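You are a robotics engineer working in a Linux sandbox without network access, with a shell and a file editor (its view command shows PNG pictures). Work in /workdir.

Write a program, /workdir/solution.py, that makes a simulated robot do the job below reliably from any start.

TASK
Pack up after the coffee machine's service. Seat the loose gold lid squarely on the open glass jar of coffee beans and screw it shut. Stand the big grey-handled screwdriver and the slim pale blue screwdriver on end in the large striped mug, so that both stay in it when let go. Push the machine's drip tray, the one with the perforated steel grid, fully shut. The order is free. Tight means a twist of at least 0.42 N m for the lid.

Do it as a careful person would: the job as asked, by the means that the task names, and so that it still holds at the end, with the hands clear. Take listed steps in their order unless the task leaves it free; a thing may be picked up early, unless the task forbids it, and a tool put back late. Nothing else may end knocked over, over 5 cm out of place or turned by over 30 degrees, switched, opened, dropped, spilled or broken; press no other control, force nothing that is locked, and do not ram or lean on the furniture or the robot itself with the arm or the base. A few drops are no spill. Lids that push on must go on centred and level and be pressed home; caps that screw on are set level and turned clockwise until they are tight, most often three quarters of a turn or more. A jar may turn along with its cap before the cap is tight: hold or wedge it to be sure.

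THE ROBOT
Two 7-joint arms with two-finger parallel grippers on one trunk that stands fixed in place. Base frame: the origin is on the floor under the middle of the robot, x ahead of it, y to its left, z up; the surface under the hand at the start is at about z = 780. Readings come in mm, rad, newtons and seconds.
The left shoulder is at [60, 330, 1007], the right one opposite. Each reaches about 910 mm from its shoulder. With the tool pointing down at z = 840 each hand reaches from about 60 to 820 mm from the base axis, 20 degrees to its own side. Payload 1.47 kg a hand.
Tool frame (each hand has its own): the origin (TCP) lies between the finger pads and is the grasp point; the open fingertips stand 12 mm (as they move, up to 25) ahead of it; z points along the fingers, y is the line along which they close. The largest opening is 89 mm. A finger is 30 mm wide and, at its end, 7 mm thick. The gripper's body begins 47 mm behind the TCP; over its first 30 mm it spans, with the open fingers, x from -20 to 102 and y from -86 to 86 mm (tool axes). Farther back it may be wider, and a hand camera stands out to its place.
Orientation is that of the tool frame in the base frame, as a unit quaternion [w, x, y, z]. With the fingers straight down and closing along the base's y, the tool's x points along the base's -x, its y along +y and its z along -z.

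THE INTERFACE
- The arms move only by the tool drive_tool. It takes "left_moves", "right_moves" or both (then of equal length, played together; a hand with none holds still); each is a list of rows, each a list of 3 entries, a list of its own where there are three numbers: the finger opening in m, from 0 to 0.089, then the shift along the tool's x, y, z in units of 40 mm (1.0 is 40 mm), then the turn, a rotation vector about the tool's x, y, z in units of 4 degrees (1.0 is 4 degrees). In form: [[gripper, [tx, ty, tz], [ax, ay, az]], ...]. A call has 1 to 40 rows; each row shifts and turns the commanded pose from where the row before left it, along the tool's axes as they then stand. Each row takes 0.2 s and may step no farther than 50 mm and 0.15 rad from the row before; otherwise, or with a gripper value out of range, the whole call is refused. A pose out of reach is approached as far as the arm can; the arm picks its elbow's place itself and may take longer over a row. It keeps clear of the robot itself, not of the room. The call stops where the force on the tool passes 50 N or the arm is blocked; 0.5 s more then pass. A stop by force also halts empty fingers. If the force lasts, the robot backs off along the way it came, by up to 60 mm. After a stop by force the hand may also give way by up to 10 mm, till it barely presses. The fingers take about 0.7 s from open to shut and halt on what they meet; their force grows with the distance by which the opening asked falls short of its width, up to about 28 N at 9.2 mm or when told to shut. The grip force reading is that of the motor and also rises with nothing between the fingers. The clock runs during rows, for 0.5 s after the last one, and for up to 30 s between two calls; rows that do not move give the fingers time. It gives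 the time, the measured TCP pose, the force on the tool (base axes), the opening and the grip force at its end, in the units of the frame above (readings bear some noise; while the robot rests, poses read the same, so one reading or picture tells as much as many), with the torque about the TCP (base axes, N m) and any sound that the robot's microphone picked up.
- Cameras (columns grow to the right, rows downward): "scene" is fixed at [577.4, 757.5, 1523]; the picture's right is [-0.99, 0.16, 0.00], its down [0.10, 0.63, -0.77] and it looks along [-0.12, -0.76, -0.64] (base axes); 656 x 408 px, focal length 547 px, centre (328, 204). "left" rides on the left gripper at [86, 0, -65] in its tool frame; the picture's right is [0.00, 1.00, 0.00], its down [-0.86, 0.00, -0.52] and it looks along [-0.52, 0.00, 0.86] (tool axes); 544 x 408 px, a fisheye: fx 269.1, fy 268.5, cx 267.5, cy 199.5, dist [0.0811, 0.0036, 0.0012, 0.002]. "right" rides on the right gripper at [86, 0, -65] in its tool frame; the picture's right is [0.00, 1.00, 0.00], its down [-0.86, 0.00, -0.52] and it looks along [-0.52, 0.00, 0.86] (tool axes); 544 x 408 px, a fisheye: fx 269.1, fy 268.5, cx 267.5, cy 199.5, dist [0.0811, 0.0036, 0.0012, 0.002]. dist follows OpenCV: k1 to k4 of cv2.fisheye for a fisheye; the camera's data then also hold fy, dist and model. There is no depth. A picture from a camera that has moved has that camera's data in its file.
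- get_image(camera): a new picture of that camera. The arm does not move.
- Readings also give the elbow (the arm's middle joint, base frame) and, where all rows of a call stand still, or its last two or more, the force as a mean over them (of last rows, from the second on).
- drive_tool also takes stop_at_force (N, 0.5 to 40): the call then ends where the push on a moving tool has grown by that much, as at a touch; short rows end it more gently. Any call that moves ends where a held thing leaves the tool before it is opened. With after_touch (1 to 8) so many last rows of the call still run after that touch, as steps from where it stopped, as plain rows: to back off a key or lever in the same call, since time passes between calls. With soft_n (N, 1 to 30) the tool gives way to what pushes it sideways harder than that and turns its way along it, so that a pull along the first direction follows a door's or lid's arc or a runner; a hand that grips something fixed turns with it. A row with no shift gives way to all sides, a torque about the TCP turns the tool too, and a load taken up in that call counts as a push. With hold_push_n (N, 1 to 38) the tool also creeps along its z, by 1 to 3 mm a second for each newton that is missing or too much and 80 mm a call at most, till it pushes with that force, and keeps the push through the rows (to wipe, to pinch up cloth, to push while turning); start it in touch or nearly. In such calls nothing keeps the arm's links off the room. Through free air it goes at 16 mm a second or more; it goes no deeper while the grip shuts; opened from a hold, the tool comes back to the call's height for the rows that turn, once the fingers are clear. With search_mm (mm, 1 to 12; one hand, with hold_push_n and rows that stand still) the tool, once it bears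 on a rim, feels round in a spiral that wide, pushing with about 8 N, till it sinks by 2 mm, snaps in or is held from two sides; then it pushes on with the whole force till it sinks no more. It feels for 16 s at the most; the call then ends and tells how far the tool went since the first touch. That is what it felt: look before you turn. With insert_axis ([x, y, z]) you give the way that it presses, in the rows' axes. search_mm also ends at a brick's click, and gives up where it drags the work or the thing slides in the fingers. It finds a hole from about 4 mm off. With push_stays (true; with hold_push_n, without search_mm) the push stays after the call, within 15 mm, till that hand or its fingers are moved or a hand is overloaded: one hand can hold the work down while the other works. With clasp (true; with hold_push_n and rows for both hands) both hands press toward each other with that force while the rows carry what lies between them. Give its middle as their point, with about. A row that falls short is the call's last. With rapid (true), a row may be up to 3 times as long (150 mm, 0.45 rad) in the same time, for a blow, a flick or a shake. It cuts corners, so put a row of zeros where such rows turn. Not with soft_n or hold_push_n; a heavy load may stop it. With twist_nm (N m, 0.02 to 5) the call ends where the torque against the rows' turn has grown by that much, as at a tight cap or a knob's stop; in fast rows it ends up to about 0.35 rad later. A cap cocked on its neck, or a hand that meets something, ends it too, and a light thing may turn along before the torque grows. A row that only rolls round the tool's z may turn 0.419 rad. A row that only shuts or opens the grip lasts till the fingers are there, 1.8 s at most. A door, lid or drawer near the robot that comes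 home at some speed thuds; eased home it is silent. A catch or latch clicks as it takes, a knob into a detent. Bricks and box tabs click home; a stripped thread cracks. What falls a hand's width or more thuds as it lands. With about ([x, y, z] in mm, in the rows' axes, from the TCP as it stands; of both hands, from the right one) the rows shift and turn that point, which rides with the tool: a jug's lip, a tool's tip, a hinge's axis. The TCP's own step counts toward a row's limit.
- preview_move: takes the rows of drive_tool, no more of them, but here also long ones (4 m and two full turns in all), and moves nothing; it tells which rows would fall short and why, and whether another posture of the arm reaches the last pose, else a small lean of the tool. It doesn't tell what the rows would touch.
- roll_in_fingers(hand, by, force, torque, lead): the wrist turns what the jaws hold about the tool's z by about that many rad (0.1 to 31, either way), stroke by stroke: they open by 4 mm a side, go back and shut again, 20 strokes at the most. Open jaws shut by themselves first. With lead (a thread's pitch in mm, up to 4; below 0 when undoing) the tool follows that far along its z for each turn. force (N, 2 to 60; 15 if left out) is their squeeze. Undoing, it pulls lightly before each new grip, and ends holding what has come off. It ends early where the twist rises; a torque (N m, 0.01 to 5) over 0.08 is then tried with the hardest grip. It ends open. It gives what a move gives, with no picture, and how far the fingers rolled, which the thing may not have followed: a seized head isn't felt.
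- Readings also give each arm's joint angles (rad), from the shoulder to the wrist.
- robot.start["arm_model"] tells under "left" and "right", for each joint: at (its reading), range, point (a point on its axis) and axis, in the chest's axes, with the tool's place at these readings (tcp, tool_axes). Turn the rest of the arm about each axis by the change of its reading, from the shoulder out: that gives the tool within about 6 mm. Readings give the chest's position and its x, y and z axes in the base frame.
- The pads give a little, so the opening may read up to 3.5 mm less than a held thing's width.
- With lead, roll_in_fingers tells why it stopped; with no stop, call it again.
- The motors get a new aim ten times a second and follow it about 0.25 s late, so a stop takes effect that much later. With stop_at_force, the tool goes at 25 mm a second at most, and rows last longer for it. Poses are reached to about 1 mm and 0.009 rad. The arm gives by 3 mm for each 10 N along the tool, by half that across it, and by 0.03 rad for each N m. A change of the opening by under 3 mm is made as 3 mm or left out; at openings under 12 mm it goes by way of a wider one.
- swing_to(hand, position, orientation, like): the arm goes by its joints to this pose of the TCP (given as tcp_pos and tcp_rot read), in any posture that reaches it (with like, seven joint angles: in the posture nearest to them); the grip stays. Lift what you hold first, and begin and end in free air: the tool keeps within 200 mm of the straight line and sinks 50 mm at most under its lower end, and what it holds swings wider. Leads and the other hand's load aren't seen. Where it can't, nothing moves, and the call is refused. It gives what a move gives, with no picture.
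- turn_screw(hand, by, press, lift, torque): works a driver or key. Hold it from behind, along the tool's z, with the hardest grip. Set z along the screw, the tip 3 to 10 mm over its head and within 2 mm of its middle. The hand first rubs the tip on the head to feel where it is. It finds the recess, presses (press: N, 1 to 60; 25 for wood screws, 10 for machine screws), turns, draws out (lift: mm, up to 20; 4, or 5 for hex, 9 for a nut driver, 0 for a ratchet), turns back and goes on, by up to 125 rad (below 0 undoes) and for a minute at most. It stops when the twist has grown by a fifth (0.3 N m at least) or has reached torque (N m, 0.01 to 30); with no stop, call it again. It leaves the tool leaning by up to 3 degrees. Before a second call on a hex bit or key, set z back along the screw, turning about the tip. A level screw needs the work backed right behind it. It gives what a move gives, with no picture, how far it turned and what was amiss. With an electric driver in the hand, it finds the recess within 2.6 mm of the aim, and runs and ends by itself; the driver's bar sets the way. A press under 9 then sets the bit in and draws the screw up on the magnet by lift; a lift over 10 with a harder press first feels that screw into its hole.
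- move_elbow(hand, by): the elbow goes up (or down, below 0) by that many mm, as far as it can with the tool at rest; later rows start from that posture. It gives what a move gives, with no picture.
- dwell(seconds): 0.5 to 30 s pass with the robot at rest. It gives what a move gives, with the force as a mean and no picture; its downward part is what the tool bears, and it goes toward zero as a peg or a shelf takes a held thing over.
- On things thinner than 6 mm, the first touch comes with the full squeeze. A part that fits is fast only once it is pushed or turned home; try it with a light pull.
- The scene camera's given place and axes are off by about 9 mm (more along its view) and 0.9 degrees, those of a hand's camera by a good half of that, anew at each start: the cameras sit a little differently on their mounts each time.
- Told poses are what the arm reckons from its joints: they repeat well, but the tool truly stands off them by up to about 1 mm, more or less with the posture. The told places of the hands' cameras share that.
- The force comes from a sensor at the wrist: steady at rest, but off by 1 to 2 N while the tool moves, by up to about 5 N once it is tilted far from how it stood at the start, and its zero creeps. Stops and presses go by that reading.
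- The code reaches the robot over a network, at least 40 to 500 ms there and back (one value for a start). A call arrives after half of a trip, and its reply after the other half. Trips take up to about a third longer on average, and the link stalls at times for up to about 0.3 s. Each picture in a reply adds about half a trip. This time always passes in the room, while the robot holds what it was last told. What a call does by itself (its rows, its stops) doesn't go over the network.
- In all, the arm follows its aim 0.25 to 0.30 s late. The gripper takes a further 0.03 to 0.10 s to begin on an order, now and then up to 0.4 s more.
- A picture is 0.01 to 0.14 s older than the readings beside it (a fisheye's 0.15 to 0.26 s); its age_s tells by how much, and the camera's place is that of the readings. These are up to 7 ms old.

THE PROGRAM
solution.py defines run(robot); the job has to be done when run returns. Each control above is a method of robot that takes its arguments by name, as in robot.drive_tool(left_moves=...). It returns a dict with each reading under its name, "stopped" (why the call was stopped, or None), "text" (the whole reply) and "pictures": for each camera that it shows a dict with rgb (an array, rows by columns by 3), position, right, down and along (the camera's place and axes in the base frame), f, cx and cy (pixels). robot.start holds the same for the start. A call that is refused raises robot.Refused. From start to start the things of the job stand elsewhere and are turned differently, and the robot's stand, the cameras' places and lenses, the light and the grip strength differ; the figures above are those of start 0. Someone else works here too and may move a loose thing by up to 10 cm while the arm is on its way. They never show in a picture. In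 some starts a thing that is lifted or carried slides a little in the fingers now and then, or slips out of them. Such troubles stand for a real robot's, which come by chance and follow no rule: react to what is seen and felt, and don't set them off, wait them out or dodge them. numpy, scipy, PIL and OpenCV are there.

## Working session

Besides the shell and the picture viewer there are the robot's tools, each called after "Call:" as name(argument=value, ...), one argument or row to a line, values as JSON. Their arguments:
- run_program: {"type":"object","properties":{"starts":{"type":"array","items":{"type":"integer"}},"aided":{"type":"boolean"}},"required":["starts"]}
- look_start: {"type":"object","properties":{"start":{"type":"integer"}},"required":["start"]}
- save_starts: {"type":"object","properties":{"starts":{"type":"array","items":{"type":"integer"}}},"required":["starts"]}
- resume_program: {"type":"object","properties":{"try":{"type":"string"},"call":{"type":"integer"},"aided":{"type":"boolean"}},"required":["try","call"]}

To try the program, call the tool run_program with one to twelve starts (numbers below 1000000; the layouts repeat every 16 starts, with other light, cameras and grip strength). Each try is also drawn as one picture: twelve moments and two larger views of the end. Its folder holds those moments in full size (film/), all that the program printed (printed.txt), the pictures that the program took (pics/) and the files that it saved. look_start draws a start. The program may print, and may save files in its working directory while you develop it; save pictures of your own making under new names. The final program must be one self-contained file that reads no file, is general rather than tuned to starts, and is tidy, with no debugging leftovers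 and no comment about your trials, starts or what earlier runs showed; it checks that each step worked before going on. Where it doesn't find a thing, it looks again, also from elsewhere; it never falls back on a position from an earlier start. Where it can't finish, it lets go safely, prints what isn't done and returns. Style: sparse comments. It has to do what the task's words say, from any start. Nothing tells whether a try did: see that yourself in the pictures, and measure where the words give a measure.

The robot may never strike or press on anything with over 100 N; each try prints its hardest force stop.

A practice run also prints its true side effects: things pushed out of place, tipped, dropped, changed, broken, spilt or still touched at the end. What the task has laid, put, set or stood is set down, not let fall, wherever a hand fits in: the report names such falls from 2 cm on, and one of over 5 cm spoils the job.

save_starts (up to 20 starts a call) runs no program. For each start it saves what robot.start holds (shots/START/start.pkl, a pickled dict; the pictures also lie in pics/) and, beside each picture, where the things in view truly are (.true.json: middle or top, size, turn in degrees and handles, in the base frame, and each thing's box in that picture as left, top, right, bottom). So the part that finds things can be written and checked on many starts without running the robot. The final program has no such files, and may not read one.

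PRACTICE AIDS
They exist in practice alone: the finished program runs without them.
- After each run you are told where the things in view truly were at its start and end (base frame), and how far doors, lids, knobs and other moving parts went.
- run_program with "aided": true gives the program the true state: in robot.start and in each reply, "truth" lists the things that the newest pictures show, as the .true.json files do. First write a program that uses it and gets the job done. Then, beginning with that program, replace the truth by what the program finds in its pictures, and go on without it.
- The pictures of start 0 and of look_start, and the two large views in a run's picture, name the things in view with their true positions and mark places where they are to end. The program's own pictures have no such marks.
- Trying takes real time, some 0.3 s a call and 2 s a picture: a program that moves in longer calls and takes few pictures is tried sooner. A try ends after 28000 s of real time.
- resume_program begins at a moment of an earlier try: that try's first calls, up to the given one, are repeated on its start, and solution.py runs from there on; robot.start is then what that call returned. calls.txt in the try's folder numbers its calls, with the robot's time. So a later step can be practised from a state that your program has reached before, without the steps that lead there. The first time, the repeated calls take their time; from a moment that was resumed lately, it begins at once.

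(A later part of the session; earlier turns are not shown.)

View /workdir/dev/z2.png

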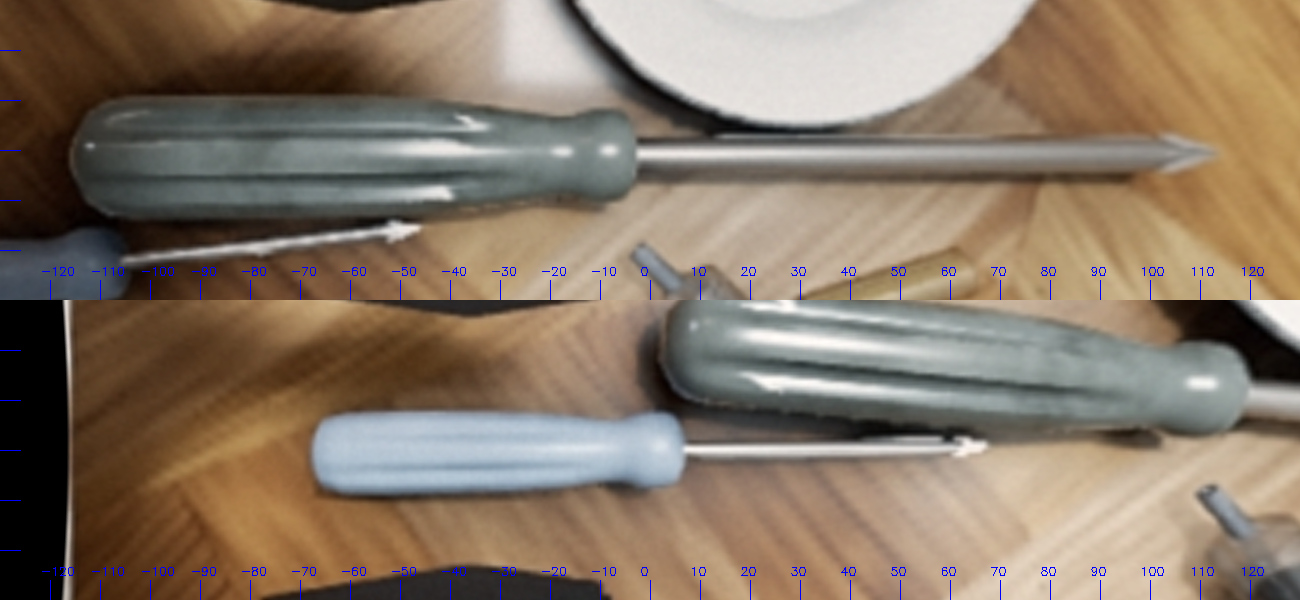

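```bash
cd /workdir && mkdir -p src && cat > src/10_head.py <<'E'
"""Pack up after the coffee machine's service: shut the tray, close the jar, mug the drivers.

Lengths are in mm and, unless said otherwise, in the base frame.
"""
from collections import namedtuple

import cv2
import numpy as np
from scipy.optimize import least_squares, minimize
from scipy.spatial.transform import Rotation

UP = np.array([0.0, 0.0, 1.0])
OPEN = 89.0


class Trouble(Exception):
    """A step did not work out."""


def unit(v):
    v = np.asarray(v, float)
    return v / np.linalg.norm(v)


def turn(rotvec):
    return cv2.Rodrigues(np.asarray(rotvec, float))[0]


def rotvec_of(R):
    return Rotation.from_matrix(R).as_rotvec()


def heading(degrees):
    a = np.radians(degrees)
    return np.array([np.cos(a), np.sin(a), 0.0])


def bearing(v):
    return float(np.degrees(np.arctan2(v[1], v[0])))


def wrap(degrees):
    return (degrees + 180.0) % 360.0 - 180.0


def at_height(xy, z):
    return np.array([xy[0], xy[1], z], float)


def apart(a, b):
    return float(np.hypot(a[0] - b[0], a[1] - b[1]))


def tool_axes(azimuth, tilt=0.0):
    """Camera side toward the azimuth, fingers leaning that way from straight down by tilt."""
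    h, t = heading(azimuth), np.radians(tilt)
    x, z = h * np.cos(t) + UP * np.sin(t), h * np.sin(t) - UP * np.cos(t)
    return np.column_stack([x, np.cross(z, x), z])


def tip_reach(gap):
    """How far the fingertips stand ahead of the TCP; they swing on 55 mm links."""
    return np.sqrt(55.0 ** 2 - (35.5 - (OPEN - gap) / 2) ** 2) - 30.0


E
cat > src/20_arm.py <<'E'
# ---------------------------------------------------------------- arms

class Chain:
    """Kinematics of one arm, from the model in robot.start."""

    def __init__(self, start, name):
        model = start["arm_model"][name]
        chest, axes = np.array(start["chest position"]), np.array(start["chest axes"]).T
        self.rest = np.array(model["at"])
        self.low, self.high = np.array(model["range"]).T
        self.points = np.array(model["point"]) @ axes.T + chest
        self.axes = np.array([unit(axes @ a) for a in model["axis"]])
        self.tcp = axes @ model["tcp"] + chest
        self.tool = Rotation.from_matrix(axes @ np.array(model["tool_axes"]).T).as_matrix()

    def forward(self, q):
        R, t, points, axes = np.eye(3), np.zeros(3), [], []
        for point, axis, angle in zip(self.points, self.axes, q - self.rest):
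            points.append(R @ point + t)
            axes.append(R @ axis)
            step = turn(axis * angle)
            R, t = R @ step, t + R @ (point - step @ point)
        return R @ self.tcp + t, R @ self.tool, np.array(points), np.array(axes)

    def solve(self, p, R, q):
        """Joints near q that reach the pose, the last one unbounded; None if out of reach."""
        q = np.array(q, float)
        for _ in range(25):
            now, now_R, points, axes = self.forward(q)
            miss = np.r_[(p - now) / 300, cv2.Rodrigues(R @ now_R.T)[0].ravel()]
            if np.linalg.norm(miss) < 3e-3:
                return q
            J = np.vstack([np.cross(axes, now - points).T / 300, axes.T])
            step = J.T @ np.linalg.solve(J @ J.T + 1e-3 * np.eye(6), miss)
            q += step * min(1.0, 0.3 / np.abs(step).max())
            q[:6] = np.clip(q[:6], self.low[:6] + 0.06, self.high[:6] - 0.06)
        return None


class Path:
    """A straight move: the fingers swing the short way while the tool rolls about them."""

    def __init__(self, p0, R0, p1, R1):
        self.p0, self.R0, self.shift = p0, R0, p1 - p0
        axis = np.cross(R0[:, 2], R1[:, 2])
        sine = np.linalg.norm(axis)
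        self.swing = axis / max(sine, 1e-9) * np.arctan2(sine, R0[:, 2] @ R1[:, 2])
        self.roll = rotvec_of((turn(self.swing) @ R0).T @ R1)[2]

    def at(self, u):
        return self.p0 + self.shift * u, turn(self.swing * u) @ self.R0 @ turn([0, 0, self.roll * u])

    def steps(self, stride, angle):
        turning = np.hypot(np.linalg.norm(self.swing), self.roll)
        return max(np.linalg.norm(self.shift) / stride, turning / angle)


class Arm:
    """One arm. p, R and gap are what it was last told; reply is what it last reported."""

    def __init__(self, robot, name):
        self.robot, self.name = robot, name
        self.chain = Chain(robot.start, name)
        self.reply = robot.start
        self.p, self.R = self.pose()
        self.gap = min(OPEN, self.read("finger_gap"))

    def read(self, what):
        value = self.reply[f"{self.name}_{what}"]
        return np.array(value, float) if np.ndim(value) else float(value)

    def pose(self):
        w, x, y, z = self.read("tcp_rot")
        return self.read("tcp_pos"), Rotation.from_quat([x, y, z, w]).as_matrix()

    def route(self, p0, R0, p1, R1, q):
        """The path that keeps the wrist's roll in range, and the joints along it (or None)."""
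        path = Path(p0, R0, p1, R1)
        for _ in range(2):
            joints = [q]
            count = int(path.steps(60.0, 0.35)) + 1
            for k in range(count):
                joints.append(self.chain.solve(*path.at((k + 1) / count), joints[-1]))
                if joints[-1] is None:
                    return path, None
            if abs(joints[-1][6]) < self.chain.high[6] - 0.03 or abs(path.roll) < 0.1:
                return path, joints
            path.roll -= 2 * np.pi * np.sign(path.roll)
        return path, None

    def rehearse(self, poses):
        """The joints on the way through these poses from where the arm is, or None."""
        p0, R0, trail = self.p, self.R, [self.read("joint angles")]
        for p, R in poses:
            joints = self.route(p0, R0, p, R, trail[-1])[1]
            if joints is None:
                return None
            p0, R0, trail = p, R, trail + joints[1:]
        return trail

    def drive(self, rows, **options):
        """Play rows of (shift in mm, turn in rad); True if they all ran."""
        moves = [[self.gap / 1000, [float(v) / 40 for v in shift], [float(np.degrees(v)) / 4 for v in spin]]
                 for shift, spin in rows]
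        self.reply = self.robot.drive_tool(**{self.name + "_moves": moves}, **options)
        if self.reply["stopped"] or "out of reach" in self.reply["text"]:
            self.p, self.R = self.pose()
            return False
        for shift, spin in rows:
            self.p, self.R = self.p + self.R @ shift, self.R @ turn(spin)
        return True

    def try_move(self, p, R=None, stride=40.0, angle=0.13, **options):
        p, R = np.asarray(p, float), self.R if R is None else R
        path, joints = self.route(self.p, self.R, p, R, self.read("joint angles"))
        if joints is None:
            raise Trouble(f"the {self.name} hand cannot reach {np.round(p)}")
        count = int(np.ceil(path.steps(stride, angle) + 1.0))
        shares = np.minimum(1.0, 0.5 * np.minimum(np.arange(count) + 1, count - np.arange(count)))
        poses = [path.at(u) for u in np.r_[0, np.cumsum(shares)] / shares.sum()]
        rows = [(A.T @ (b - a), rotvec_of(A.T @ B)) for (a, A), (b, B) in zip(poses, poses[1:])]
        rows.append((np.zeros(3), np.zeros(3)))
        return all(self.drive(rows[k:k + 40], **options) for k in range(0, len(rows), 40))

    def move(self, p, R=None, **options):
        if not self.try_move(p, R, **options):
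            raise Trouble(f"the {self.name} hand was stopped on its way to {np.round(p)}")

    def feel(self, p, force, R=None, stride=4.0):
        """Creep toward p; True if the tool met something on the way."""
        return not self.try_move(p, R, stride=stride, angle=0.03, stop_at_force=force)

    def settle(self, p):
        """Take out what the arm falls short of p in free air."""
        for _ in range(3):
            miss = p - self.pose()[0]
            if np.linalg.norm(miss) < 0.6:
                break
            self.move(self.p + miss)

    def grip(self, gap):
        self.gap = float(gap)
        self.drive([(np.zeros(3), np.zeros(3))] * 2)
        return self.read("finger_gap")


E
cat > src/90_debug.py <<'E'


# ---- development only
import pickle, time, traceback
class Recorder:
    def __init__(s, robot):
        s.r = robot; s.start = robot.start; s.Refused = robot.Refused; s.shots = []; s.T = {}; s.last = robot.start; s.tag = ''
        s.log = open('log.txt', 'w'); s.note(robot.start); s.n = 0
    def note(s, r):
        for t in r.get('truth') or []: s.T[t['name']] = t
    def __getattr__(s, name):
        def call(**kw):
            r = getattr(s.r, name)(**kw); s.note(r); s.n += 1
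            st = [f.name for f in traceback.extract_stack()[:-1] if f.filename == traceback.extract_stack()[-1].filename and f.name not in ('run', '_run', 'try_move', 'drive', '<genexpr>', '<listcomp>')]
            where = '/'.join(st[-3:])
            if name == 'get_image':
                cam = kw['camera']
                s.shots.append(dict(tag=where, n=s.n, cam=cam, pic=r['pictures'][cam], truth=r.get('truth'), state={k: v for k, v in s.last.items() if k not in ('pictures', 'truth', 'text')}))
                print(s.n, 'pic', len(s.shots) - 1, cam, where, file=s.log)
            elif 'time_s' in r:
                s.last = r
                for h in ('left', 'right'):
                    if h + '_moves' in kw or kw.get('hand') == h:
                        extra = [l[:110] for l in r['text'].split('\n') if not l.startswith(('time_s', 'left_', 'right_', 'chest', 'left joints', 'right joints'))]
                        print(s.n, r['time_s'], where, h[0], r[h + '_tcp_pos'], 'F', r[h + '_ft_force'], 'T', r[h + '_ft_torque'], 'gap', r[h + '_finger_gap'], r[h + '_grip_force'], 'q', np.round(r[h + '_joint angles'], 1).tolist(), *extra, file=s.log)
            s.log.flush()
            return r
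        return call
def dbg(*a):
    print('   #', *[np.round(x, 2).tolist() if isinstance(x, (np.ndarray, float, np.floating)) else x for x in a], file=REC.log)
_run = run
def run(robot):
    global REC
    REC = Recorder(robot); t = time.process_time()
    try:
        _run(REC)
    finally:
        print('cpu', round(time.process_time() - t, 1))
        for sh in REC.shots: sh['pic'] = dict(sh['pic'], rgb=None)
        pickle.dump(dict(shots=REC.shots), open('shots.pkl', 'wb'))
E
cat > dev/aided.py <<'E'
Driver = namedtuple("Driver", "name length handle width grip")
BLUE = Driver("blue", 130., 72., 15., 22.)
GREY = Driver("grey", 219., 108., 22., 60.)
TABLE = 780.
def snap(robot,cam): return robot.get_image(camera=cam)
def truth(robot,name):
    for cam in ('left','scene','right'):
        r=snap(robot,cam)
        for t in r['truth']:
            if t['name']==name:
                dbg(name,t['centre'],t.get('yaw'),t.get('tilt')); return t
    return robot.T[name]
def tray(robot,right):
    right.move([340,-190,1060],tool_axes(180)); snap(robot,'right')
    h=np.array(robot.T['drip tray']['handles'][0]); z=TABLE+40
    right.move([h[0]-50,h[1],960]); snap(robot,'right'); right.grip(0)
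    right.move([h[0]-40,h[1],z],tool_axes(180,-10))
    right.feel([h[0]+30,h[1],z],14,tool_axes(180,-25),stride=5)
    right.feel([h[0]+150,h[1],z],14,stride=5)
    right.move(right.p-[40,0,0]); right.gap=OPEN
    right.move([h[0]-20,h[1],1000],tool_axes(180)); snap(robot,'right')
    right.move([330,-180,1060])
def survey(robot,left):
    for p,az,t in (([400,260,1040],180,-5),([420,220,1040],270,-5),([520,240,1020],360,25),([450,330,1030],440,5)):
        left.move(p,tool_axes(az,t)); snap(robot,'left')
def lid(robot,left,right):
    jar=np.array(truth(robot,'bean jar')['centre']); c=np.array(robot.T['lid']['centre'])
    az=bearing(c-jar); az=az if abs(wrap(az-165))>25 else 200
    R=tool_axes(az)
    left.move(at_height(c,TABLE+200),R); c=np.array(truth(robot,'lid')['centre'])
    left.move(at_height(c,TABLE+70)); c=np.array(truth(robot,'lid')['centre'])
    left.move(at_height(c,TABLE+30)); left.settle(at_height(c,TABLE+30)); left.feel(at_height(left.p,TABLE+20.5),5)
    left.grip(0); snap(robot,'left')
    left.move(at_height(c,TABLE+175),stride=25); snap(robot,'left')
    haz=bearing(jar-[60,-330,0])+20
    R=tool_axes(haz+45)
    left.move(at_height(jar-50*R[:,0],TABLE+175),R,stride=25); jar=np.array(truth(robot,'bean jar')['centre'])
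    left.move(at_height(jar,TABLE+175),stride=25); jar=np.array(truth(robot,'bean jar')['centre']); truth(robot,'lid')
    left.move(at_height(jar,TABLE+146),stride=15); left.settle(at_height(jar,TABLE+146))
    left.feel(at_height(left.p,TABLE+120),4,stride=2); truth(robot,'lid')
    seat=left.pose()[0]
    left.grip(82)
    H=tool_axes(haz,80); g=at_height(jar,TABLE+58)-6*H[:,2]
    right.move([350,-60,1040],tool_axes(90,80))
    pre=g-110*H[:,2]
    right.move(pre+60*UP,H); snap(robot,'right')
    right.move(pre); right.move(g-45*H[:,2]); right.settle(g-45*H[:,2]); snap(robot,'right')
    right.feel(right.p+45*H[:,2],5); right.grip(0); truth(robot,'bean jar'); snap(robot,'scene')
    for k in range(7):
        left.grip(0)
        done=False
        for j in range(3):
            ok=left.drive([([0,0,0.05],[0,0,np.radians(5)])]*6+[(np.zeros(3),np.zeros(3))]*2,twist_nm=0.55)
            truth(robot,'lid'); dbg(robot.T['bean jar']['yaw'],right.name,left.reply['right_ft_torque'])
            if not ok or abs(left.read('ft_torque')[2])>0.5: done=True; break
        if done: break
        left.grip(82); left.move(left.pose()[0],R)
    snap(robot,'scene')
    left.grip(OPEN); right.grip(OPEN); left.move(left.p+80*UP); truth(robot,'lid')
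    right.move(right.p-110*H[:,2],stride=15); right.move(right.p+60*UP); right.move([350,-60,1040],tool_axes(90,80)); right.move([300,-250,1060],tool_axes(180))
def driver(robot,left,d,lean_az,lean,offset):
    name=d.name+' screwdriver'; beta=30
    t=robot.T[name]; c=np.array(t['centre'])
    left.move(at_height(c-[110,0,0],TABLE+200),tool_axes(0,beta))
    def spot():
        t=truth(robot,name); u=-heading(t['yaw']); R=tool_axes(bearing(u),beta)
        g=at_height(np.array(t['centre'])+u*(d.grip-d.length/2),TABLE+1.5)
        p=g-R@[-15,0,tip_reach(d.width)]-u*4
        return u,R,p,at_height(g,TABLE+d.width/2-0.5)
    u,R,p,g=spot(); left.gap=d.width+22
    left.move(p+60*UP,R); u,R,p,g=spot()
    left.move(p+25*UP,R); left.settle(p+25*UP); snap(robot,'left'); left.feel(left.p-25*UP,4,stride=3); left.grip(0); snap(robot,'left')
    P,Rm=left.pose(); tip=Rm.T@(g+u*(d.length-d.grip)-P); ax=Rm.T@u
    left.move(left.p+30*UP,stride=10); snap(robot,'left'); left.move(left.p+130*UP,stride=25); truth(robot,name)
    m=robot.T['striped mug']; mug=np.array(m['centre'])-16.5*heading(m['yaw'])
    def hold(tippos,lean):
        down=-np.sin(np.radians(lean))*heading(lean_az)-np.cos(np.radians(lean))*UP
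        back=heading(130); back=unit(back-down*(back@down))
        b_t=unit(np.array([0,0,-1.])-ax*(-ax[2]))
        R=np.column_stack([down,back,np.cross(down,back)])@np.column_stack([ax,b_t,np.cross(ax,b_t)]).T
        return tippos-R@tip,R
    side=heading(lean_az+90)*offset
    left.move(*hold(at_height(mug+[-30,120,0],TABLE+120),15),stride=25); m=truth(robot,'striped mug'); snap(robot,'scene'); mug=np.array(m['centre'])-16.5*heading(m['yaw'])
    left.move(*hold(at_height(mug+side,TABLE+120),15),stride=25); truth(robot,name); snap(robot,'scene')
    left.move(*hold(at_height(mug+side,TABLE+80),15),stride=15)
    back=27 if d is GREY else 15
    p,R=hold(at_height(mug+side-back*heading(lean_az),TABLE+16),lean); left.feel(p,4,R)
    left.feel(left.p-18*UP,3,stride=2); dbg('tip',left.pose()[0]+left.pose()[1]@tip); truth(robot,name); snap(robot,'scene')
    left.grip(d.width+20); truth(robot,name)
    left.move(left.p-50*left.R[:,2],stride=12); left.move(left.p+60*UP); truth(robot,name); truth(robot,'striped mug'); snap(robot,'scene')
def run(robot):
    left,right=Arm(robot,'left'),Arm(robot,'right')
    tray(robot,right); survey(robot,left); lid(robot,left,right)
    driver(robot,left,BLUE,110,12,0)
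    driver(robot,left,GREY,20,32,-10)
    left.gap=OPEN
    left.move([450,200,1080],tool_axes(0,20)); snap(robot,'left'); snap(robot,'scene')
E
cat src/10_head.py src/20_arm.py dev/aided.py src/90_debug.py > solution.py
```

```text
(no output)
```

Call:
run_program(
  starts=[0],
  aided=true,
)

```text
start 0: the program crashed; ended at 40 s after 21 calls; force stops 0; side effects: none; picture: runs/007_start0/film.png
truly, at the start (base frame, mm): bean jar middle [405.0, 309.0, 839.0], turned 6.0 degrees; grey screwdriver middle [799.0, 170.0, 791.0], turned -178.0 degrees; striped mug middle [586.0, -9.0, 825.0], turned -149.0 degrees; blue screwdriver middle [688.0, 144.0, 787.0], turned -172.0 degrees; drip tray middle [553.0, -213.0, 805.0], slid to 115.0 (shut 0.0, open 230.0); cup size dial middle [568.0, -125.0, 1056.0], turned to 0.0 degrees (shut 0.0, open 120.0); power key middle [566.0, -178.0, 1053.0], slid to -0.0 (shut 0.0, open 2.0); coffee key middle [565.0, -206.0, 1053.0], slid to -0.0 (shut 0.0, open 2.0); rinse key middle [566.0, -234.0, 1053.0], slid to -0.0 (shut 0.0, open 2.0); aroma dial middle [568.0, -285.0, 1053.0], turned to 0.0 degrees (shut 0.0, open 120.0); rail bracket middle [641.0, -268.0, 1057.0], slid to 0.0 (shut 0.0, open 8.0); coffee spout middle [542.0, -206.0, 927.0], slid to 0.0 (shut 0.0, open 12.0); brew unit middle [702.0, -252.0, 945.0], turned 180.0 degrees; service door middle [697.0, -301.0, 957.0], turned to 0.0 degrees (shut 0.0, open 100.0); drip grid middle [460.0, -199.0, 813.0], turned 180.0 degrees; coffee machine middle [744.0, -199.0, 942.0], turned 180.0 degrees
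truly, at the end (base frame, mm): bean jar middle [405.0, 309.0, 839.0], turned 6.0 degrees; grey screwdriver middle [799.0, 170.0, 791.0], turned -178.0 degrees; striped mug middle [586.0, -9.0, 825.0], turned -149.0 degrees; blue screwdriver middle [688.0, 144.0, 787.0], turned -172.0 degrees; drip tray middle [668.0, -213.0, 805.0], slid to -0.0 (shut 0.0, open 230.0); cup size dial middle [568.0, -125.0, 1056.0], turned to 0.0 degrees (shut 0.0, open 120.0); coffee spout middle [542.0, -206.0, 926.0], slid to 0.1 (shut 0.0, open 12.0); lid middle [380.0, 170.0, 787.0], turned 180.0 degrees; torch switch middle [663.0, 285.0, 816.0], slid to -0.0 (shut 0.0, open 6.0); espresso cup middle [630.0, 450.0, 808.0], turned -160.0 degrees; pocket torch middle [672.0, 289.0, 797.0], turned 20.0 degrees; rail bracket middle [641.0, -268.0, 1057.0], slid to 0.0 (shut 0.0, open 8.0); drip grid middle [575.0, -199.0, 813.0], turned 180.0 degrees; teaspoon middle [580.0, 570.0, 787.0], turned -128.0 degrees; lid middle [800.0, 400.0, 933.0], turned -100.0 degrees; espresso cup middle [710.0, 500.0, 808.0], turned -90.0 degrees
truly, parts that move: drip tray slides from 0 (shut) to 230 (open) mm: 115 at the start, -0 to 115 on the way, -0 at the end; cup size dial turns from 0 (shut) to 120 (open) degrees: 0 at the start, 0 to 0 on the way, 0 at the end; power key slides from 0 (shut) to 2 (open) mm: -0 at the start, -0 to -0 on the way, -0 at the end; coffee key slides from 0 (shut) to 2 (open) mm: -0 at the start, -0 to -0 on the way, -0 at the end; rinse key slides from 0 (shut) to 2 (open) mm: -0 at the start, -0 to -0 on the way, -0 at the end; aroma dial turns from 0 (shut) to 120 (open) degrees: 0 at the start, 0 to 0 on the way, 0 at the end; rail bracket slides from 0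 (shut) to 8 (open) mm: 0 at the start, 0 to 0 on the way, 0 at the end; coffee spout slides from 0 (shut) to 12 (open) mm: 0 at the start, 0 to 0.1 on the way, 0.1 at the end
cpu 0.2
Traceback (most recent call last):
  File "solution.py", line 344, in run
    _run(REC)
    ~~~~^^^^^
  File "solution.py", line 304, in run
    tray(robot,right); survey(robot,left); lid(robot,left,right)
                                           ~~~^^^^^^^^^^^^^^^^^^
  File "solution.py", line 241, in lid
    left.move(at_height(c,TABLE+200),R); c=np.array(truth(robot,'lid')['centre'])
    ~~~~~~~~~^^^^^^^^^^^^^^^^^^^^^^^^^^
  File "solution.py", line 191, in move
    if not self.try_move(p, R, **options):
           ~~~~~~~~~~~~~^^^^^^^^^^^^^^^^^
  File "solution.py", line 182, in try_move
    raise Trouble(f"the {self.name} hand cannot reach {np.round(p)}")
<run_path>.Trouble: the left hand cannot reach [800. 400. 980.]
```

```bash
cd /workdir && python3 - <<'E'
import re
s=open('src/90_debug.py').read()
s=s.replace("""        for t in r.get('truth') or []: s.T[t['name']] = t""","""        for t in r.get('truth') or []:
            if t['name'] == 'lid' and max(t['size']) < 60: t['name'] = 'cap'
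            s.T[t['name']] = t""")
open('src/90_debug.py','w').write(s)
E
cat src/10_head.py src/20_arm.py dev/aided.py src/90_debug.py > solution.py
```

```text
(no output)
```

Call:
run_program(
  starts=[0],
  aided=true,
)

```text
start 0: the program ran to its end; ended at 282 s after 159 calls; force stops 0; side effects: none; picture: runs/008_start0/film.png
truly, at the start (base frame, mm): bean jar middle [405.0, 309.0, 839.0], turned 6.0 degrees; grey screwdriver middle [799.0, 170.0, 791.0], turned -178.0 degrees; striped mug middle [586.0, -9.0, 825.0], turned -149.0 degrees; blue screwdriver middle [688.0, 144.0, 787.0], turned -172.0 degrees; drip tray middle [553.0, -213.0, 805.0], slid to 115.0 (shut 0.0, open 230.0); cup size dial middle [568.0, -125.0, 1056.0], turned to 0.0 degrees (shut 0.0, open 120.0); power key middle [566.0, -178.0, 1053.0], slid to -0.0 (shut 0.0, open 2.0); coffee key middle [565.0, -206.0, 1053.0], slid to -0.0 (shut 0.0, open 2.0); rinse key middle [566.0, -234.0, 1053.0], slid to -0.0 (shut 0.0, open 2.0); aroma dial middle [568.0, -285.0, 1053.0], turned to 0.0 degrees (shut 0.0, open 120.0); rail bracket middle [641.0, -268.0, 1057.0], slid to 0.0 (shut 0.0, open 8.0); coffee spout middle [542.0, -206.0, 927.0], slid to 0.0 (shut 0.0, open 12.0); brew unit middle [702.0, -252.0, 945.0], turned 180.0 degrees; service door middle [697.0, -301.0, 957.0], turned to 0.0 degrees (shut 0.0, open 100.0); drip grid middle [460.0, -199.0, 813.0], turned 180.0 degrees; coffee machine middle [744.0, -199.0, 942.0], turned 180.0 degrees
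truly, at the end (base frame, mm): bean jar middle [405.0, 312.0, 839.0], turned 7.0 degrees; grey screwdriver middle [635.0, 7.0, 873.0], turned 14.0 degrees; striped mug middle [588.0, -2.0, 825.0], turned -148.0 degrees; blue screwdriver middle [600.0, 10.0, 838.0], turned 127.0 degrees; drip tray middle [668.0, -213.0, 805.0], slid to -0.0 (shut 0.0, open 230.0); lid middle [405.0, 312.0, 894.0], turned 146.0 degrees; coffee spout middle [542.0, -206.0, 926.0], slid to 0.1 (shut 0.0, open 12.0); cup size dial middle [568.0, -125.0, 1056.0], turned to 0.0 degrees (shut 0.0, open 120.0); torch switch middle [663.0, 285.0, 816.0], slid to -0.0 (shut 0.0, open 6.0); rail bracket middle [641.0, -268.0, 1057.0], slid to 0.0 (shut 0.0, open 8.0); pocket torch middle [672.0, 289.0, 797.0], turned 20.0 degrees; drip grid middle [575.0, -199.0, 813.0], turned 180.0 degrees; flat brush middle [659.0, 73.0, 784.0], turned -170.0 degrees; espresso cup middle [630.0, 450.0, 808.0], turned -160.0 degrees; service door middle [697.0, -301.0, 957.0], turned to 0.0 degrees (shut 0.0, open 100.0); lid middle [800.0, 400.0, 933.0], turned -100.0 degrees
truly, parts that move: drip tray slides from 0 (shut) to 230 (open) mm: 115 at the start, -0 to 115 on the way, -0 at the end; cup size dial turns from 0 (shut) to 120 (open) degrees: 0 at the start, 0 to 0 on the way, 0 at the end; power key slides from 0 (shut) to 2 (open) mm: -0 at the start, -0 to -0 on the way, -0 at the end; coffee key slides from 0 (shut) to 2 (open) mm: -0 at the start, -0 to -0 on the way, -0 at the end; rinse key slides from 0 (shut) to 2 (open) mm: -0 at the start, -0 to -0 on the way, -0 at the end; aroma dial turns from 0 (shut) to 120 (open) degrees: 0 at the start, 0 to 0 on the way, 0 at the end; rail bracket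 slides from 0 (shut) to 8 (open) mm: 0 at the start, 0 to 0 on the way, 0 at the end; coffee spout slides from 0 (shut) to 12 (open) mm: 0 at the start, 0 to 0.1 on the way, 0.1 at the end
cpu 1.3
```

```bash
cd /workdir; grep -v ' pic ' runs/008_start0/log.txt | sed -n '14,200p' | sed 's/ q \[[^]]*\]//; s/, /,/g' | cut -c1-170 | awk 'NR>12' | head -125
```

```text
   # bean jar [405.0,309.0,839.0] 6.0 0
   # lid [405.0,310.0,943.0] 47.0 1
37 71.6 lid/move l [404.4,308.9,925.3] F [-0.1,-0.4,-0.2] T [0.05,-0.02,0.0] gap 70.3 28.3
38 73.1 lid/settle/move l [405.6,308.9,926.9] F [0.0,-0.3,-0.1] T [0.04,0.0,0.0] gap 70.3 27.3
39 74.7 lid/settle/move l [404.5,308.9,925.7] F [0.0,-0.4,0.0] T [0.05,0.0,0.0] gap 70.3 27.7
40 77.7 lid/feel l [404.6,308.7,909.2] F [-0.2,-0.3,1.0] T [0.0,0.05,0.0] gap 70.3 28.2 stopped in row 11 (left hand): the force on the tool changed by as much as was ask
   # lid [405.0,310.0,897.0] 47.0 1
42 79.8 lid/grip l [404.6,308.7,909.1] F [-0.1,-0.4,0.2] T [0.07,-0.02,0.0] gap 81.7 0.1
43 84.5 lid/move r [349.5,-61.2,1041.5] F [0.0,0.3,0.1] T [-0.04,0.01,0.0] gap 88.9 0.0
44 87.4 lid/move r [386.2,196.0,920.6] F [-0.2,0.6,0.5] T [-0.1,0.01,-0.03] gap 88.9 0.1
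46 89.7 lid/move r [386.7,196.5,860.4] F [-0.3,0.0,0.3] T [-0.05,0.01,-0.04] gap 88.9 0.1
47 91.4 lid/move r [395.3,259.8,849.8] F [-0.3,0.6,0.4] T [-0.08,0.01,-0.05] gap 88.9 0.0
48 93.0 lid/settle/move r [398.3,259.2,846.9] F [-0.2,0.5,0.4] T [-0.08,0.01,-0.03] gap 88.9 0.0
49 94.5 lid/settle/move r [397.2,259.5,846.1] F [-0.1,0.5,0.6] T [-0.11,0.02,-0.01] gap 88.9 0.1
50 96.0 lid/settle/move r [398.2,259.3,847.3] F [-0.2,0.5,0.2] T [-0.06,0.01,-0.04] gap 88.9 0.0
52 100.3 lid/feel r [403.9,302.6,839.8] F [-0.1,0.6,0.4] T [-0.08,0.01,-0.02] gap 88.9 0.1
53 102.4 lid/grip r [404.3,302.4,840.0] F [-0.1,0.0,0.3] T [-0.05,0.01,0.0] gap 80.9 27.3
   # bean jar [405.0,311.0,839.0] 8.0 0
56 105.5 lid/grip l [405.2,309.5,909.7] F [0.7,-0.5,1.5] T [0.33,-0.07,0.04] gap 70.3 27.4
57 108.1 lid l [404.5,308.9,909.4] F [-0.4,-0.1,3.3] T [0.04,-0.09,0.05] gap 70.3 28.1
   # lid [405.0,311.0,897.0] 19.0 0
   # 8.0 right [0.02,0.05,-0.09]
59 111.1 lid l [404.1,309.0,909.2] F [-2.6,0.2,4.5] T [0.05,-0.03,0.07] gap 70.3 28.0
   # lid [405.0,311.0,896.0] -11.0 0
   # 8.0 right [0.0,0.11,-0.11]
61 114.2 lid l [403.6,309.6,908.9] F [-5.1,0.7,7.7] T [0.04,0.09,0.05] gap 70.3 27.1
   # lid [406.0,311.0,896.0] -41.0 0
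   # 8.0 right [0.04,0.17,-0.08]
63 117.2 lid/grip l [402.8,309.6,908.9] F [-0.1,-0.3,0.0] T [0.05,-0.01,-0.01] gap 81.3 0.1
64 121.1 lid/move l [403.1,309.9,907.4] F [0.0,-0.4,-0.1] T [0.05,-0.01,0.0] gap 81.3 0.0
65 123.2 lid/grip l [404.3,310.4,908.5] F [2.4,1.8,0.9] T [0.07,-0.15,0.0] gap 71.4 27.6
66 125.7 lid l [404.1,310.3,908.2] F [1.7,0.0,3.5] T [0.06,0.08,0.06] gap 71.4 28.1
   # lid [404.0,311.0,896.0] -71.0 0
   # 8.0 right [-0.03,-0.04,-0.04]
68 128.8 lid l [403.7,310.4,907.8] F [1.7,-0.2,3.6] T [0.09,0.09,0.06] gap 71.4 28.2
   # lid [404.0,311.0,895.0] -101.0 0
   # 8.0 right [-0.03,-0.02,-0.05]
70 131.9 lid l [403.7,310.5,907.5] F [1.5,0.0,3.9] T [0.09,0.07,0.07] gap 71.4 28.2
   # lid [405.0,311.0,895.0] -131.0 0
   # 8.0 right [-0.06,-0.02,-0.06]
72 134.4 lid/grip l [403.8,310.5,907.5] F [-0.1,-0.5,0.0] T [0.07,-0.01,-0.01] gap 81.7 0.0
73 138.3 lid/move l [404.5,310.9,905.1] F [0.0,-0.5,0.0] T [0.08,0.0,-0.01] gap 81.7 0.0
74 140.4 lid/grip l [404.6,311.0,905.3] F [0.2,-0.3,0.1] T [0.05,0.03,0.0] gap 70.3 27.8
75 142.9 lid l [404.6,311.0,905.0] F [0.0,-0.5,-0.2] T [0.06,0.0,0.04] gap 70.3 27.4
   # lid [405.0,311.0,895.0] -161.0 0
   # 8.0 right [-0.06,0.01,-0.04]
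77 146.0 lid l [404.6,311.0,904.7] F [-1.0,-0.5,2.6] T [0.06,0.01,0.07] gap 70.3 27.6
   # lid [405.0,311.0,894.0] 169.0 0
   # 8.0 right [-0.06,0.01,-0.06]
79 148.8 lid l [404.5,311.1,904.4] F [-0.5,-0.6,0.8] T [0.13,0.02,-0.27] gap 70.3 27.7 stopped in row 5 (left hand): the torque grew by the amount asked; the commanded po
   # lid [405.0,312.0,894.0] 147.0 0
   # 7.0 right [-0.13,0.01,0.27]
82 151.5 lid/grip l [404.6,311.2,904.4] F [0.0,-0.5,-0.1] T [0.08,0.0,-0.01] gap 88.9 0.1
83 153.0 lid/grip r [404.5,302.8,840.1] F [-0.2,0.8,0.2] T [-0.06,0.0,-0.05] gap 88.9 0.0
84 154.7 lid/move l [404.5,310.9,984.6] F [0.2,-0.5,-0.2] T [0.07,0.04,0.0] gap 88.9 0.0
   # lid [405.0,312.0,894.0] 146.0 0
86 158.2 lid/move r [387.0,195.6,859.1] F [-0.7,0.8,0.5] T [-0.11,0.01,-0.11] gap 88.9 0.1
87 159.9 lid/move r [387.0,195.1,918.4] F [-0.6,0.3,0.4] T [-0.08,0.0,-0.09] gap 88.9 0.1
88 162.9 lid/move r [343.1,-60.0,1041.3] F [-0.1,0.5,0.3] T [-0.07,0.0,0.0] gap 88.9 0.0
89 167.6 lid/move r [291.1,-249.7,1060.5] F [-0.1,0.2,0.2] T [-0.03,-0.02,0.0] gap 88.9 0.0
90 170.5 driver/move l [579.4,145.0,980.3] F [0.1,-0.4,0.2] T [0.05,0.03,0.03] gap 88.9 0.1
   # blue screwdriver [688.0,144.0,787.0] -172.0 0
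92 173.2 driver/move l [643.5,139.7,870.8] F [0.0,-0.5,0.0] T [0.07,0.0,0.03] gap 36.9 0.1
   # blue screwdriver [688.0,144.0,787.0] -172.0 0
94 175.3 driver/move l [643.7,140.1,836.3] F [0.0,-0.5,0.0] T [0.06,0.01,0.03] gap 36.9 0.0
95 176.8 driver/settle/move l [642.2,136.5,835.1] F [0.4,-0.6,0.0] T [0.07,0.04,0.05] gap 36.9 0.0
96 178.3 driver/settle/move l [642.1,137.8,836.0] F [0.2,-0.6,0.0] T [0.07,0.03,0.04] gap 36.9 0.1
98 182.0 driver/feel l [642.1,137.6,810.9] F [0.3,-0.5,0.2] T [0.07,0.05,0.04] gap 36.9 0.1
99 183.5 driver/grip l [642.1,137.6,811.1] F [0.3,-0.4,0.2] T [0.07,0.05,0.04] gap 16.0 27.9
101 186.0 driver/move l [641.7,138.1,841.1] F [0.1,-0.3,-0.4] T [0.04,0.01,0.02] gap 16.0 27.8
103 189.1 driver/move l [641.2,138.0,971.5] F [0.3,-0.7,-0.3] T [0.09,0.03,0.05] gap 16.0 28.1
   # blue screwdriver [687.0,144.0,947.0] -172.0 0
105 195.4 driver/move l [545.9,165.3,1002.1] F [0.4,-0.8,-0.1] T [0.05,0.04,0.02] gap 16.0 28.0
   # striped mug [586.0,-9.0,825.0] -149.0 0
108 198.9 driver/move l [576.7,44.7,1002.6] F [0.3,-0.6,-0.1] T [0.03,0.03,0.01] gap 16.0 27.4
   # blue screwdriver [597.0,18.0,964.0] 112.0 104
111 202.0 driver/move l [577.0,46.2,962.0] F [0.2,-0.8,0.0] T [0.06,0.04,0.05] gap 16.0 28.1
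112 206.7 driver/feel l [583.9,26.1,900.5] F [0.3,-0.6,-0.2] T [0.03,0.02,0.02] gap 16.0 28.0
113 209.5 driver/feel l [584.7,26.6,888.2] F [0.6,-0.3,0.7] T [0.01,0.0,0.0] gap 16.0 27.9 stopped in row 10 (left hand): the force on the tool changed by as much as was 
   # tip [608.78,-12.76,784.04]
   # blue screwdriver [604.0,1.0,849.0] 112.0 101
116 212.2 driver/grip l [584.5,26.3,888.5] F [-0.3,-1.4,1.5] T [0.06,0.05,-0.02] gap 34.6 0.0
   # blue screwdriver [596.0,5.0,838.0] 124.0 109
118 215.0 driver/move l [554.2,63.2,904.2] F [0.4,-0.7,0.1] T [0.04,0.03,0.02] gap 35.0 0.0
119 216.8 driver/move l [554.1,63.1,964.1] F [0.5,-0.7,0.0] T [0.02,0.03,0.0] gap 35.0 0.0
   # blue screwdriver [597.0,8.0,838.0] 130.0 108
   # striped mug [588.0,-2.0,825.0] -148.0 0
123 224.1 driver/move l [689.4,169.0,980.0] F [0.1,-0.2,-0.2] T [0.02,0.0,0.02] gap 35.0 0.0
   # grey screwdriver [799.0,170.0,791.0] -178.0 0
125 226.8 driver/move l [746.2,167.1,871.2] F [0.2,-0.5,0.3] T [0.06,0.05,0.03] gap 43.7 0.0
   # grey screwdriver [799.0,170.0,791.0] -178.0 0
127 228.9 driver/move l [746.0,167.5,835.9] F [0.3,-0.6,0.0] T [0.08,0.04,0.04] gap 43.7 0.1
128 230.4 driver/settle/move l [746.0,167.4,836.0] F [0.2,-0.6,0.0] T [0.07,0.02,0.04] gap 43.7 0.0
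129 231.9 driver/settle/move l [746.1,168.5,834.8] F [0.3,-0.5,0.0] T [0.07,0.05,0.04] gap 43.7 0.1
130 233.5 driver/settle/move l [746.2,168.3,836.0] F [0.5,-0.7,-0.1] T [0.09,0.06,0.06] gap 43.7 0.0
132 237.2 driver/feel l [745.5,167.6,811.2] F [0.2,-0.6,-0.1] T [0.07,0.03,0.04] gap 43.7 0.1
133 238.9 driver/grip l [745.6,167.5,811.5] F [0.4,-0.6,0.3] T [0.07,0.03,0.04] gap 24.3 28.1
135 241.3 driver/move l [746.2,167.5,841.2] F [0.1,-0.5,-0.8] T [0.06,0.03,0.03] gap 24.3 27.8
137 244.4 driver/move l [746.2,168.1,971.5] F [0.1,-0.8,-0.6] T [0.1,0.04,0.04] gap 24.3 27.7
   # grey screwdriver [799.0,171.0,950.0] -178.0 0
139 250.5 driver/move l [599.0,157.4,1059.5] F [0.3,-0.8,-0.7] T [0.1,0.05,0.01] gap 24.3 27.9
   # striped mug [588.0,-2.0,825.0] -148.0 0
142 254.1 driver/move l [631.9,27.4,1059.0] F [0.3,-0.5,-0.6] T [0.08,0.06,-0.01] gap 24.3 27.6
   # grey screwdriver [632.0,8.0,1006.0] 19.0 85
145 257.2 driver/move l [632.1,27.9,1018.4] F [0.2,-0.5,-0.9] T [0.04,0.03,0.0] gap 24.3 27.7
146 262.9 driver/feel l [649.5,34.2,937.2] F [0.2,-0.8,-0.9] T [0.07,0.04,0.0] gap 24.3 27.6
147 265.6 driver/feel l [650.0,34.0,925.9] F [0.3,-0.8,0.5] T [0.01,0.12,-0.01] gap 24.3 28.0 stopped in row 9 (left hand): the force on the tool changed by as much as wa
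   # tip [579.76,-13.58,785.2]
   # grey screwdriver [636.0,8.0,878.0] 20.0 81
150 268.3 driver/grip l [648.9,34.2,926.0] F [0.3,-0.7,0.0] T [0.06,0.04,-0.02] gap 42.6 0.0
   # grey screwdriver [635.0,7.0,873.0] 14.0 59
152 271.1 driver/move l [637.5,74.4,954.0] F [0.2,-0.7,0.0] T [0.05,0.03,-0.01] gap 42.6 0.0
153 272.9 driver/move l [638.4,74.0,1014.4] F [0.3,-0.6,0.0] T [0.05,0.03,-0.02] gap 42.6 0.1
   # grey screwdriver [635.0,7.0,873.0] 14.0 59
   # striped mug [588.0,-2.0,825.0] -148.0 0
157 280.3 move l [449.5,200.1,1081.1] F [0.1,-0.8,-0.1] T [0.12,0.02,0.04] gap 88.9 0.1
```

View /workdir/runs/008_start0/film.png

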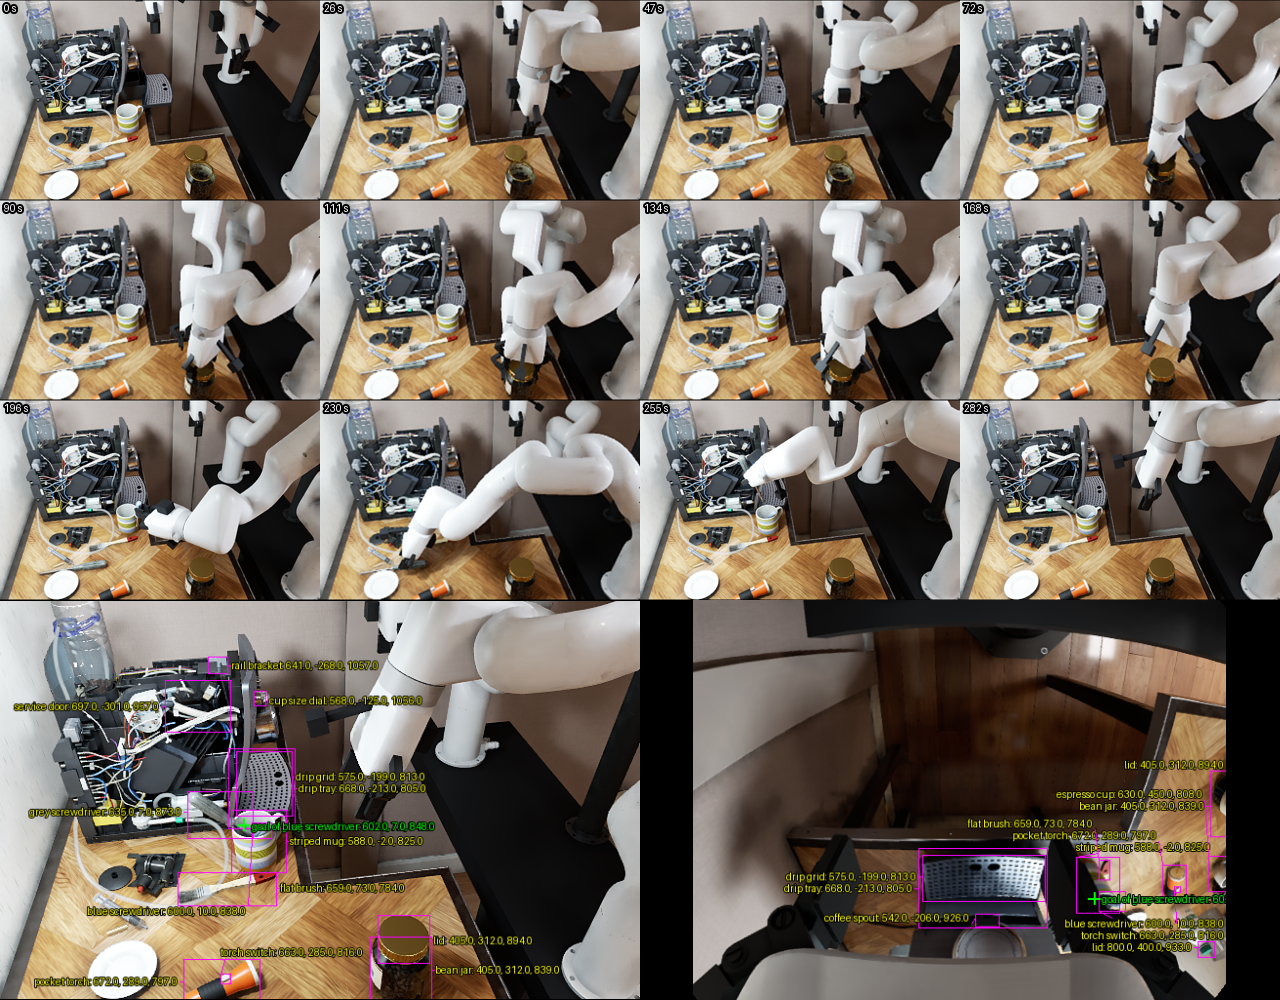

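```bash
cd /workdir && sed -n '76,79p' runs/008_start0/calls.txt; cat > dev/exp5.py <<'E'
def run(robot):
    left=Arm(robot,'left'); left.gap=0.
    z=(np.zeros(3),np.zeros(3))
    def step(a):
        left.drive([([0,0,0],[0,0,np.radians(a)]),z,z]); robot.get_image(camera='left')
        x=left.pose()[1][:,0]
        print(a,round(bearing(x),1),left.read('ft_torque')[2],left.reply['right_ft_torque'][2],left.read('ft_force')[2],robot.T['lid']['yaw'],robot.T['bean jar']['yaw'],[l for l in left.reply['text'].split('\n') if 'sound' in l or 'crack' in l])
    for k in range(20):
        step(2.5)
        if left.read('ft_torque')[2]>0.85: break
    for k in range(6): step(-2.5)
E
cat src/10_head.py src/20_arm.py dev/exp5.py src/90_debug.py > solution.py
```

```text
76 143.3 s get_image
77 146.0 s drive_tool
78 146.4 s get_image
79 148.8 s drive_tool
```

Call:
resume_program(
  try="008_start0",
  call=77,
  aided=true,
)

```text
start 0: the program ran to its end; ended at 188 s after 40 calls; force stops 0; side effects: bean jar is still touched; bean jar/cap is still touched; picture: runs/009_start0/film.png
truly, at the start (base frame, mm): bean jar middle [405.0, 309.0, 839.0], turned 6.0 degrees; grey screwdriver middle [799.0, 170.0, 791.0], turned -178.0 degrees; striped mug middle [586.0, -9.0, 825.0], turned -149.0 degrees; blue screwdriver middle [688.0, 144.0, 787.0], turned -172.0 degrees; drip tray middle [553.0, -213.0, 805.0], slid to 115.0 (shut 0.0, open 230.0); cup size dial middle [568.0, -125.0, 1056.0], turned to 0.0 degrees (shut 0.0, open 120.0); power key middle [566.0, -178.0, 1053.0], slid to -0.0 (shut 0.0, open 2.0); coffee key middle [565.0, -206.0, 1053.0], slid to -0.0 (shut 0.0, open 2.0); rinse key middle [566.0, -234.0, 1053.0],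 slid to -0.0 (shut 0.0, open 2.0); aroma dial middle [568.0, -285.0, 1053.0], turned to 0.0 degrees (shut 0.0, open 120.0); rail bracket middle [641.0, -268.0, 1057.0], slid to 0.0 (shut 0.0, open 8.0); coffee spout middle [542.0, -206.0, 927.0], slid to 0.0 (shut 0.0, open 12.0); brew unit middle [702.0, -252.0, 945.0], turned 180.0 degrees; service door middle [697.0, -301.0, 957.0], turned to 0.0 degrees (shut 0.0, open 100.0); drip grid middle [460.0, -199.0, 813.0], turned 180.0 degrees; coffee machine middle [744.0, -199.0, 942.0], turned 180.0 degrees
truly, at the end (base frame, mm): bean jar middle [404.0, 311.0, 839.0], turned 9.0 degrees; grey screwdriver middle [799.0, 170.0, 791.0], turned -178.0 degrees; striped mug middle [586.0, -9.0, 825.0], turned -149.0 degrees; blue screwdriver middle [688.0, 144.0, 787.0], turned -172.0 degrees; drip tray middle [668.0, -213.0, 805.0], slid to -0.0 (shut 0.0, open 230.0); lid middle [404.0, 311.0, 894.0], turned 148.0 degrees; torch switch middle [663.0, 285.0, 816.0], slid to -0.0 (shut 0.0, open 6.0); pocket torch middle [672.0, 289.0, 797.0], turned 20.0 degrees; espresso cup middle [630.0, 450.0, 808.0], turned -160.0 degrees; teaspoon middle [580.0, 570.0, 787.0], turned -128.0 degrees; flat brush middle [659.0, 73.0, 784.0], turned -170.0 degrees; espresso cup middle [710.0, 500.0, 808.0], turned -90.0 degrees; descaler bottle middle [800.0, 400.0, 859.0], turned -100.0 degrees; saucer middle [824.0, 228.0, 789.0], turned 180.0 degrees
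truly, parts that move: drip tray slides from 0 (shut) to 230 (open) mm: 115 at the start, -0 to 115 on the way, -0 at the end; cup size dial turns from 0 (shut) to 120 (open) degrees: 0 at the start, 0 to 0 on the way, 0 at the end; power key slides from 0 (shut) to 2 (open) mm: -0 at the start, -0 to -0 on the way, -0 at the end; coffee key slides from 0 (shut) to 2 (open) mm: -0 at the start, -0 to -0 on the way, -0 at the end; rinse key slides from 0 (shut) to 2 (open) mm: -0 at the start, -0 to -0 on the way, -0 at the end; aroma dial turns from 0 (shut) to 120 (open) degrees: 0 at the start, 0 to 0 on the way, 0 at the end; rail bracket slides from 0 (shut) to 8 (open) mm: 0 at the start, 0 to 0 on the way, 0 at the end; coffee spout slides from 0 (shut) to 12 (open) mm: 0 at the start, 0 to 0.1 on the way, 0.1 at the end
2.5 64.1 0.09 -0.08 2.5 166.0 7.0 []
2.5 61.8 0.12 -0.1 0.2 164.0 7.0 []
2.5 59.7 0.2 -0.16 2.4 162.0 7.0 []
2.5 57.4 0.26 -0.28 0.2 159.0 7.0 []
2.5 55.0 0.35 -0.31 0.0 157.0 7.0 []
2.5 52.5 0.43 -0.4 -0.1 154.0 7.0 []
2.5 50.3 0.47 -0.44 -0.2 152.0 7.0 []
2.5 47.9 0.54 -0.52 0.0 150.0 7.0 []
2.5 45.4 0.63 -0.6 -0.1 147.0 7.0 []
2.5 43.1 0.69 -0.65 -0.2 145.0 6.0 []
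2.5 40.6 0.77 -0.73 0.0 143.0 6.0 []
2.5 38.2 0.77 -0.74 0.0 140.0 6.0 []
2.5 35.7 0.77 -0.75 0.1 138.0 6.0 []
2.5 33.9 1.14 -1.12 0.0 136.0 6.0 []
-2.5 34.9 0.59 -0.63 -0.1 137.0 7.0 []
-2.5 36.3 -0.12 0.09 0.2 139.0 8.0 []
-2.5 37.7 -0.78 0.72 0.1 140.0 9.0 []
-2.5 40.4 -0.78 0.74 -0.1 143.0 9.0 []
-2.5 43.1 -0.76 0.78 0.2 145.0 9.0 []
-2.5 45.5 -0.7 0.67 0.3 148.0 9.0 []
cpu 0.3
```

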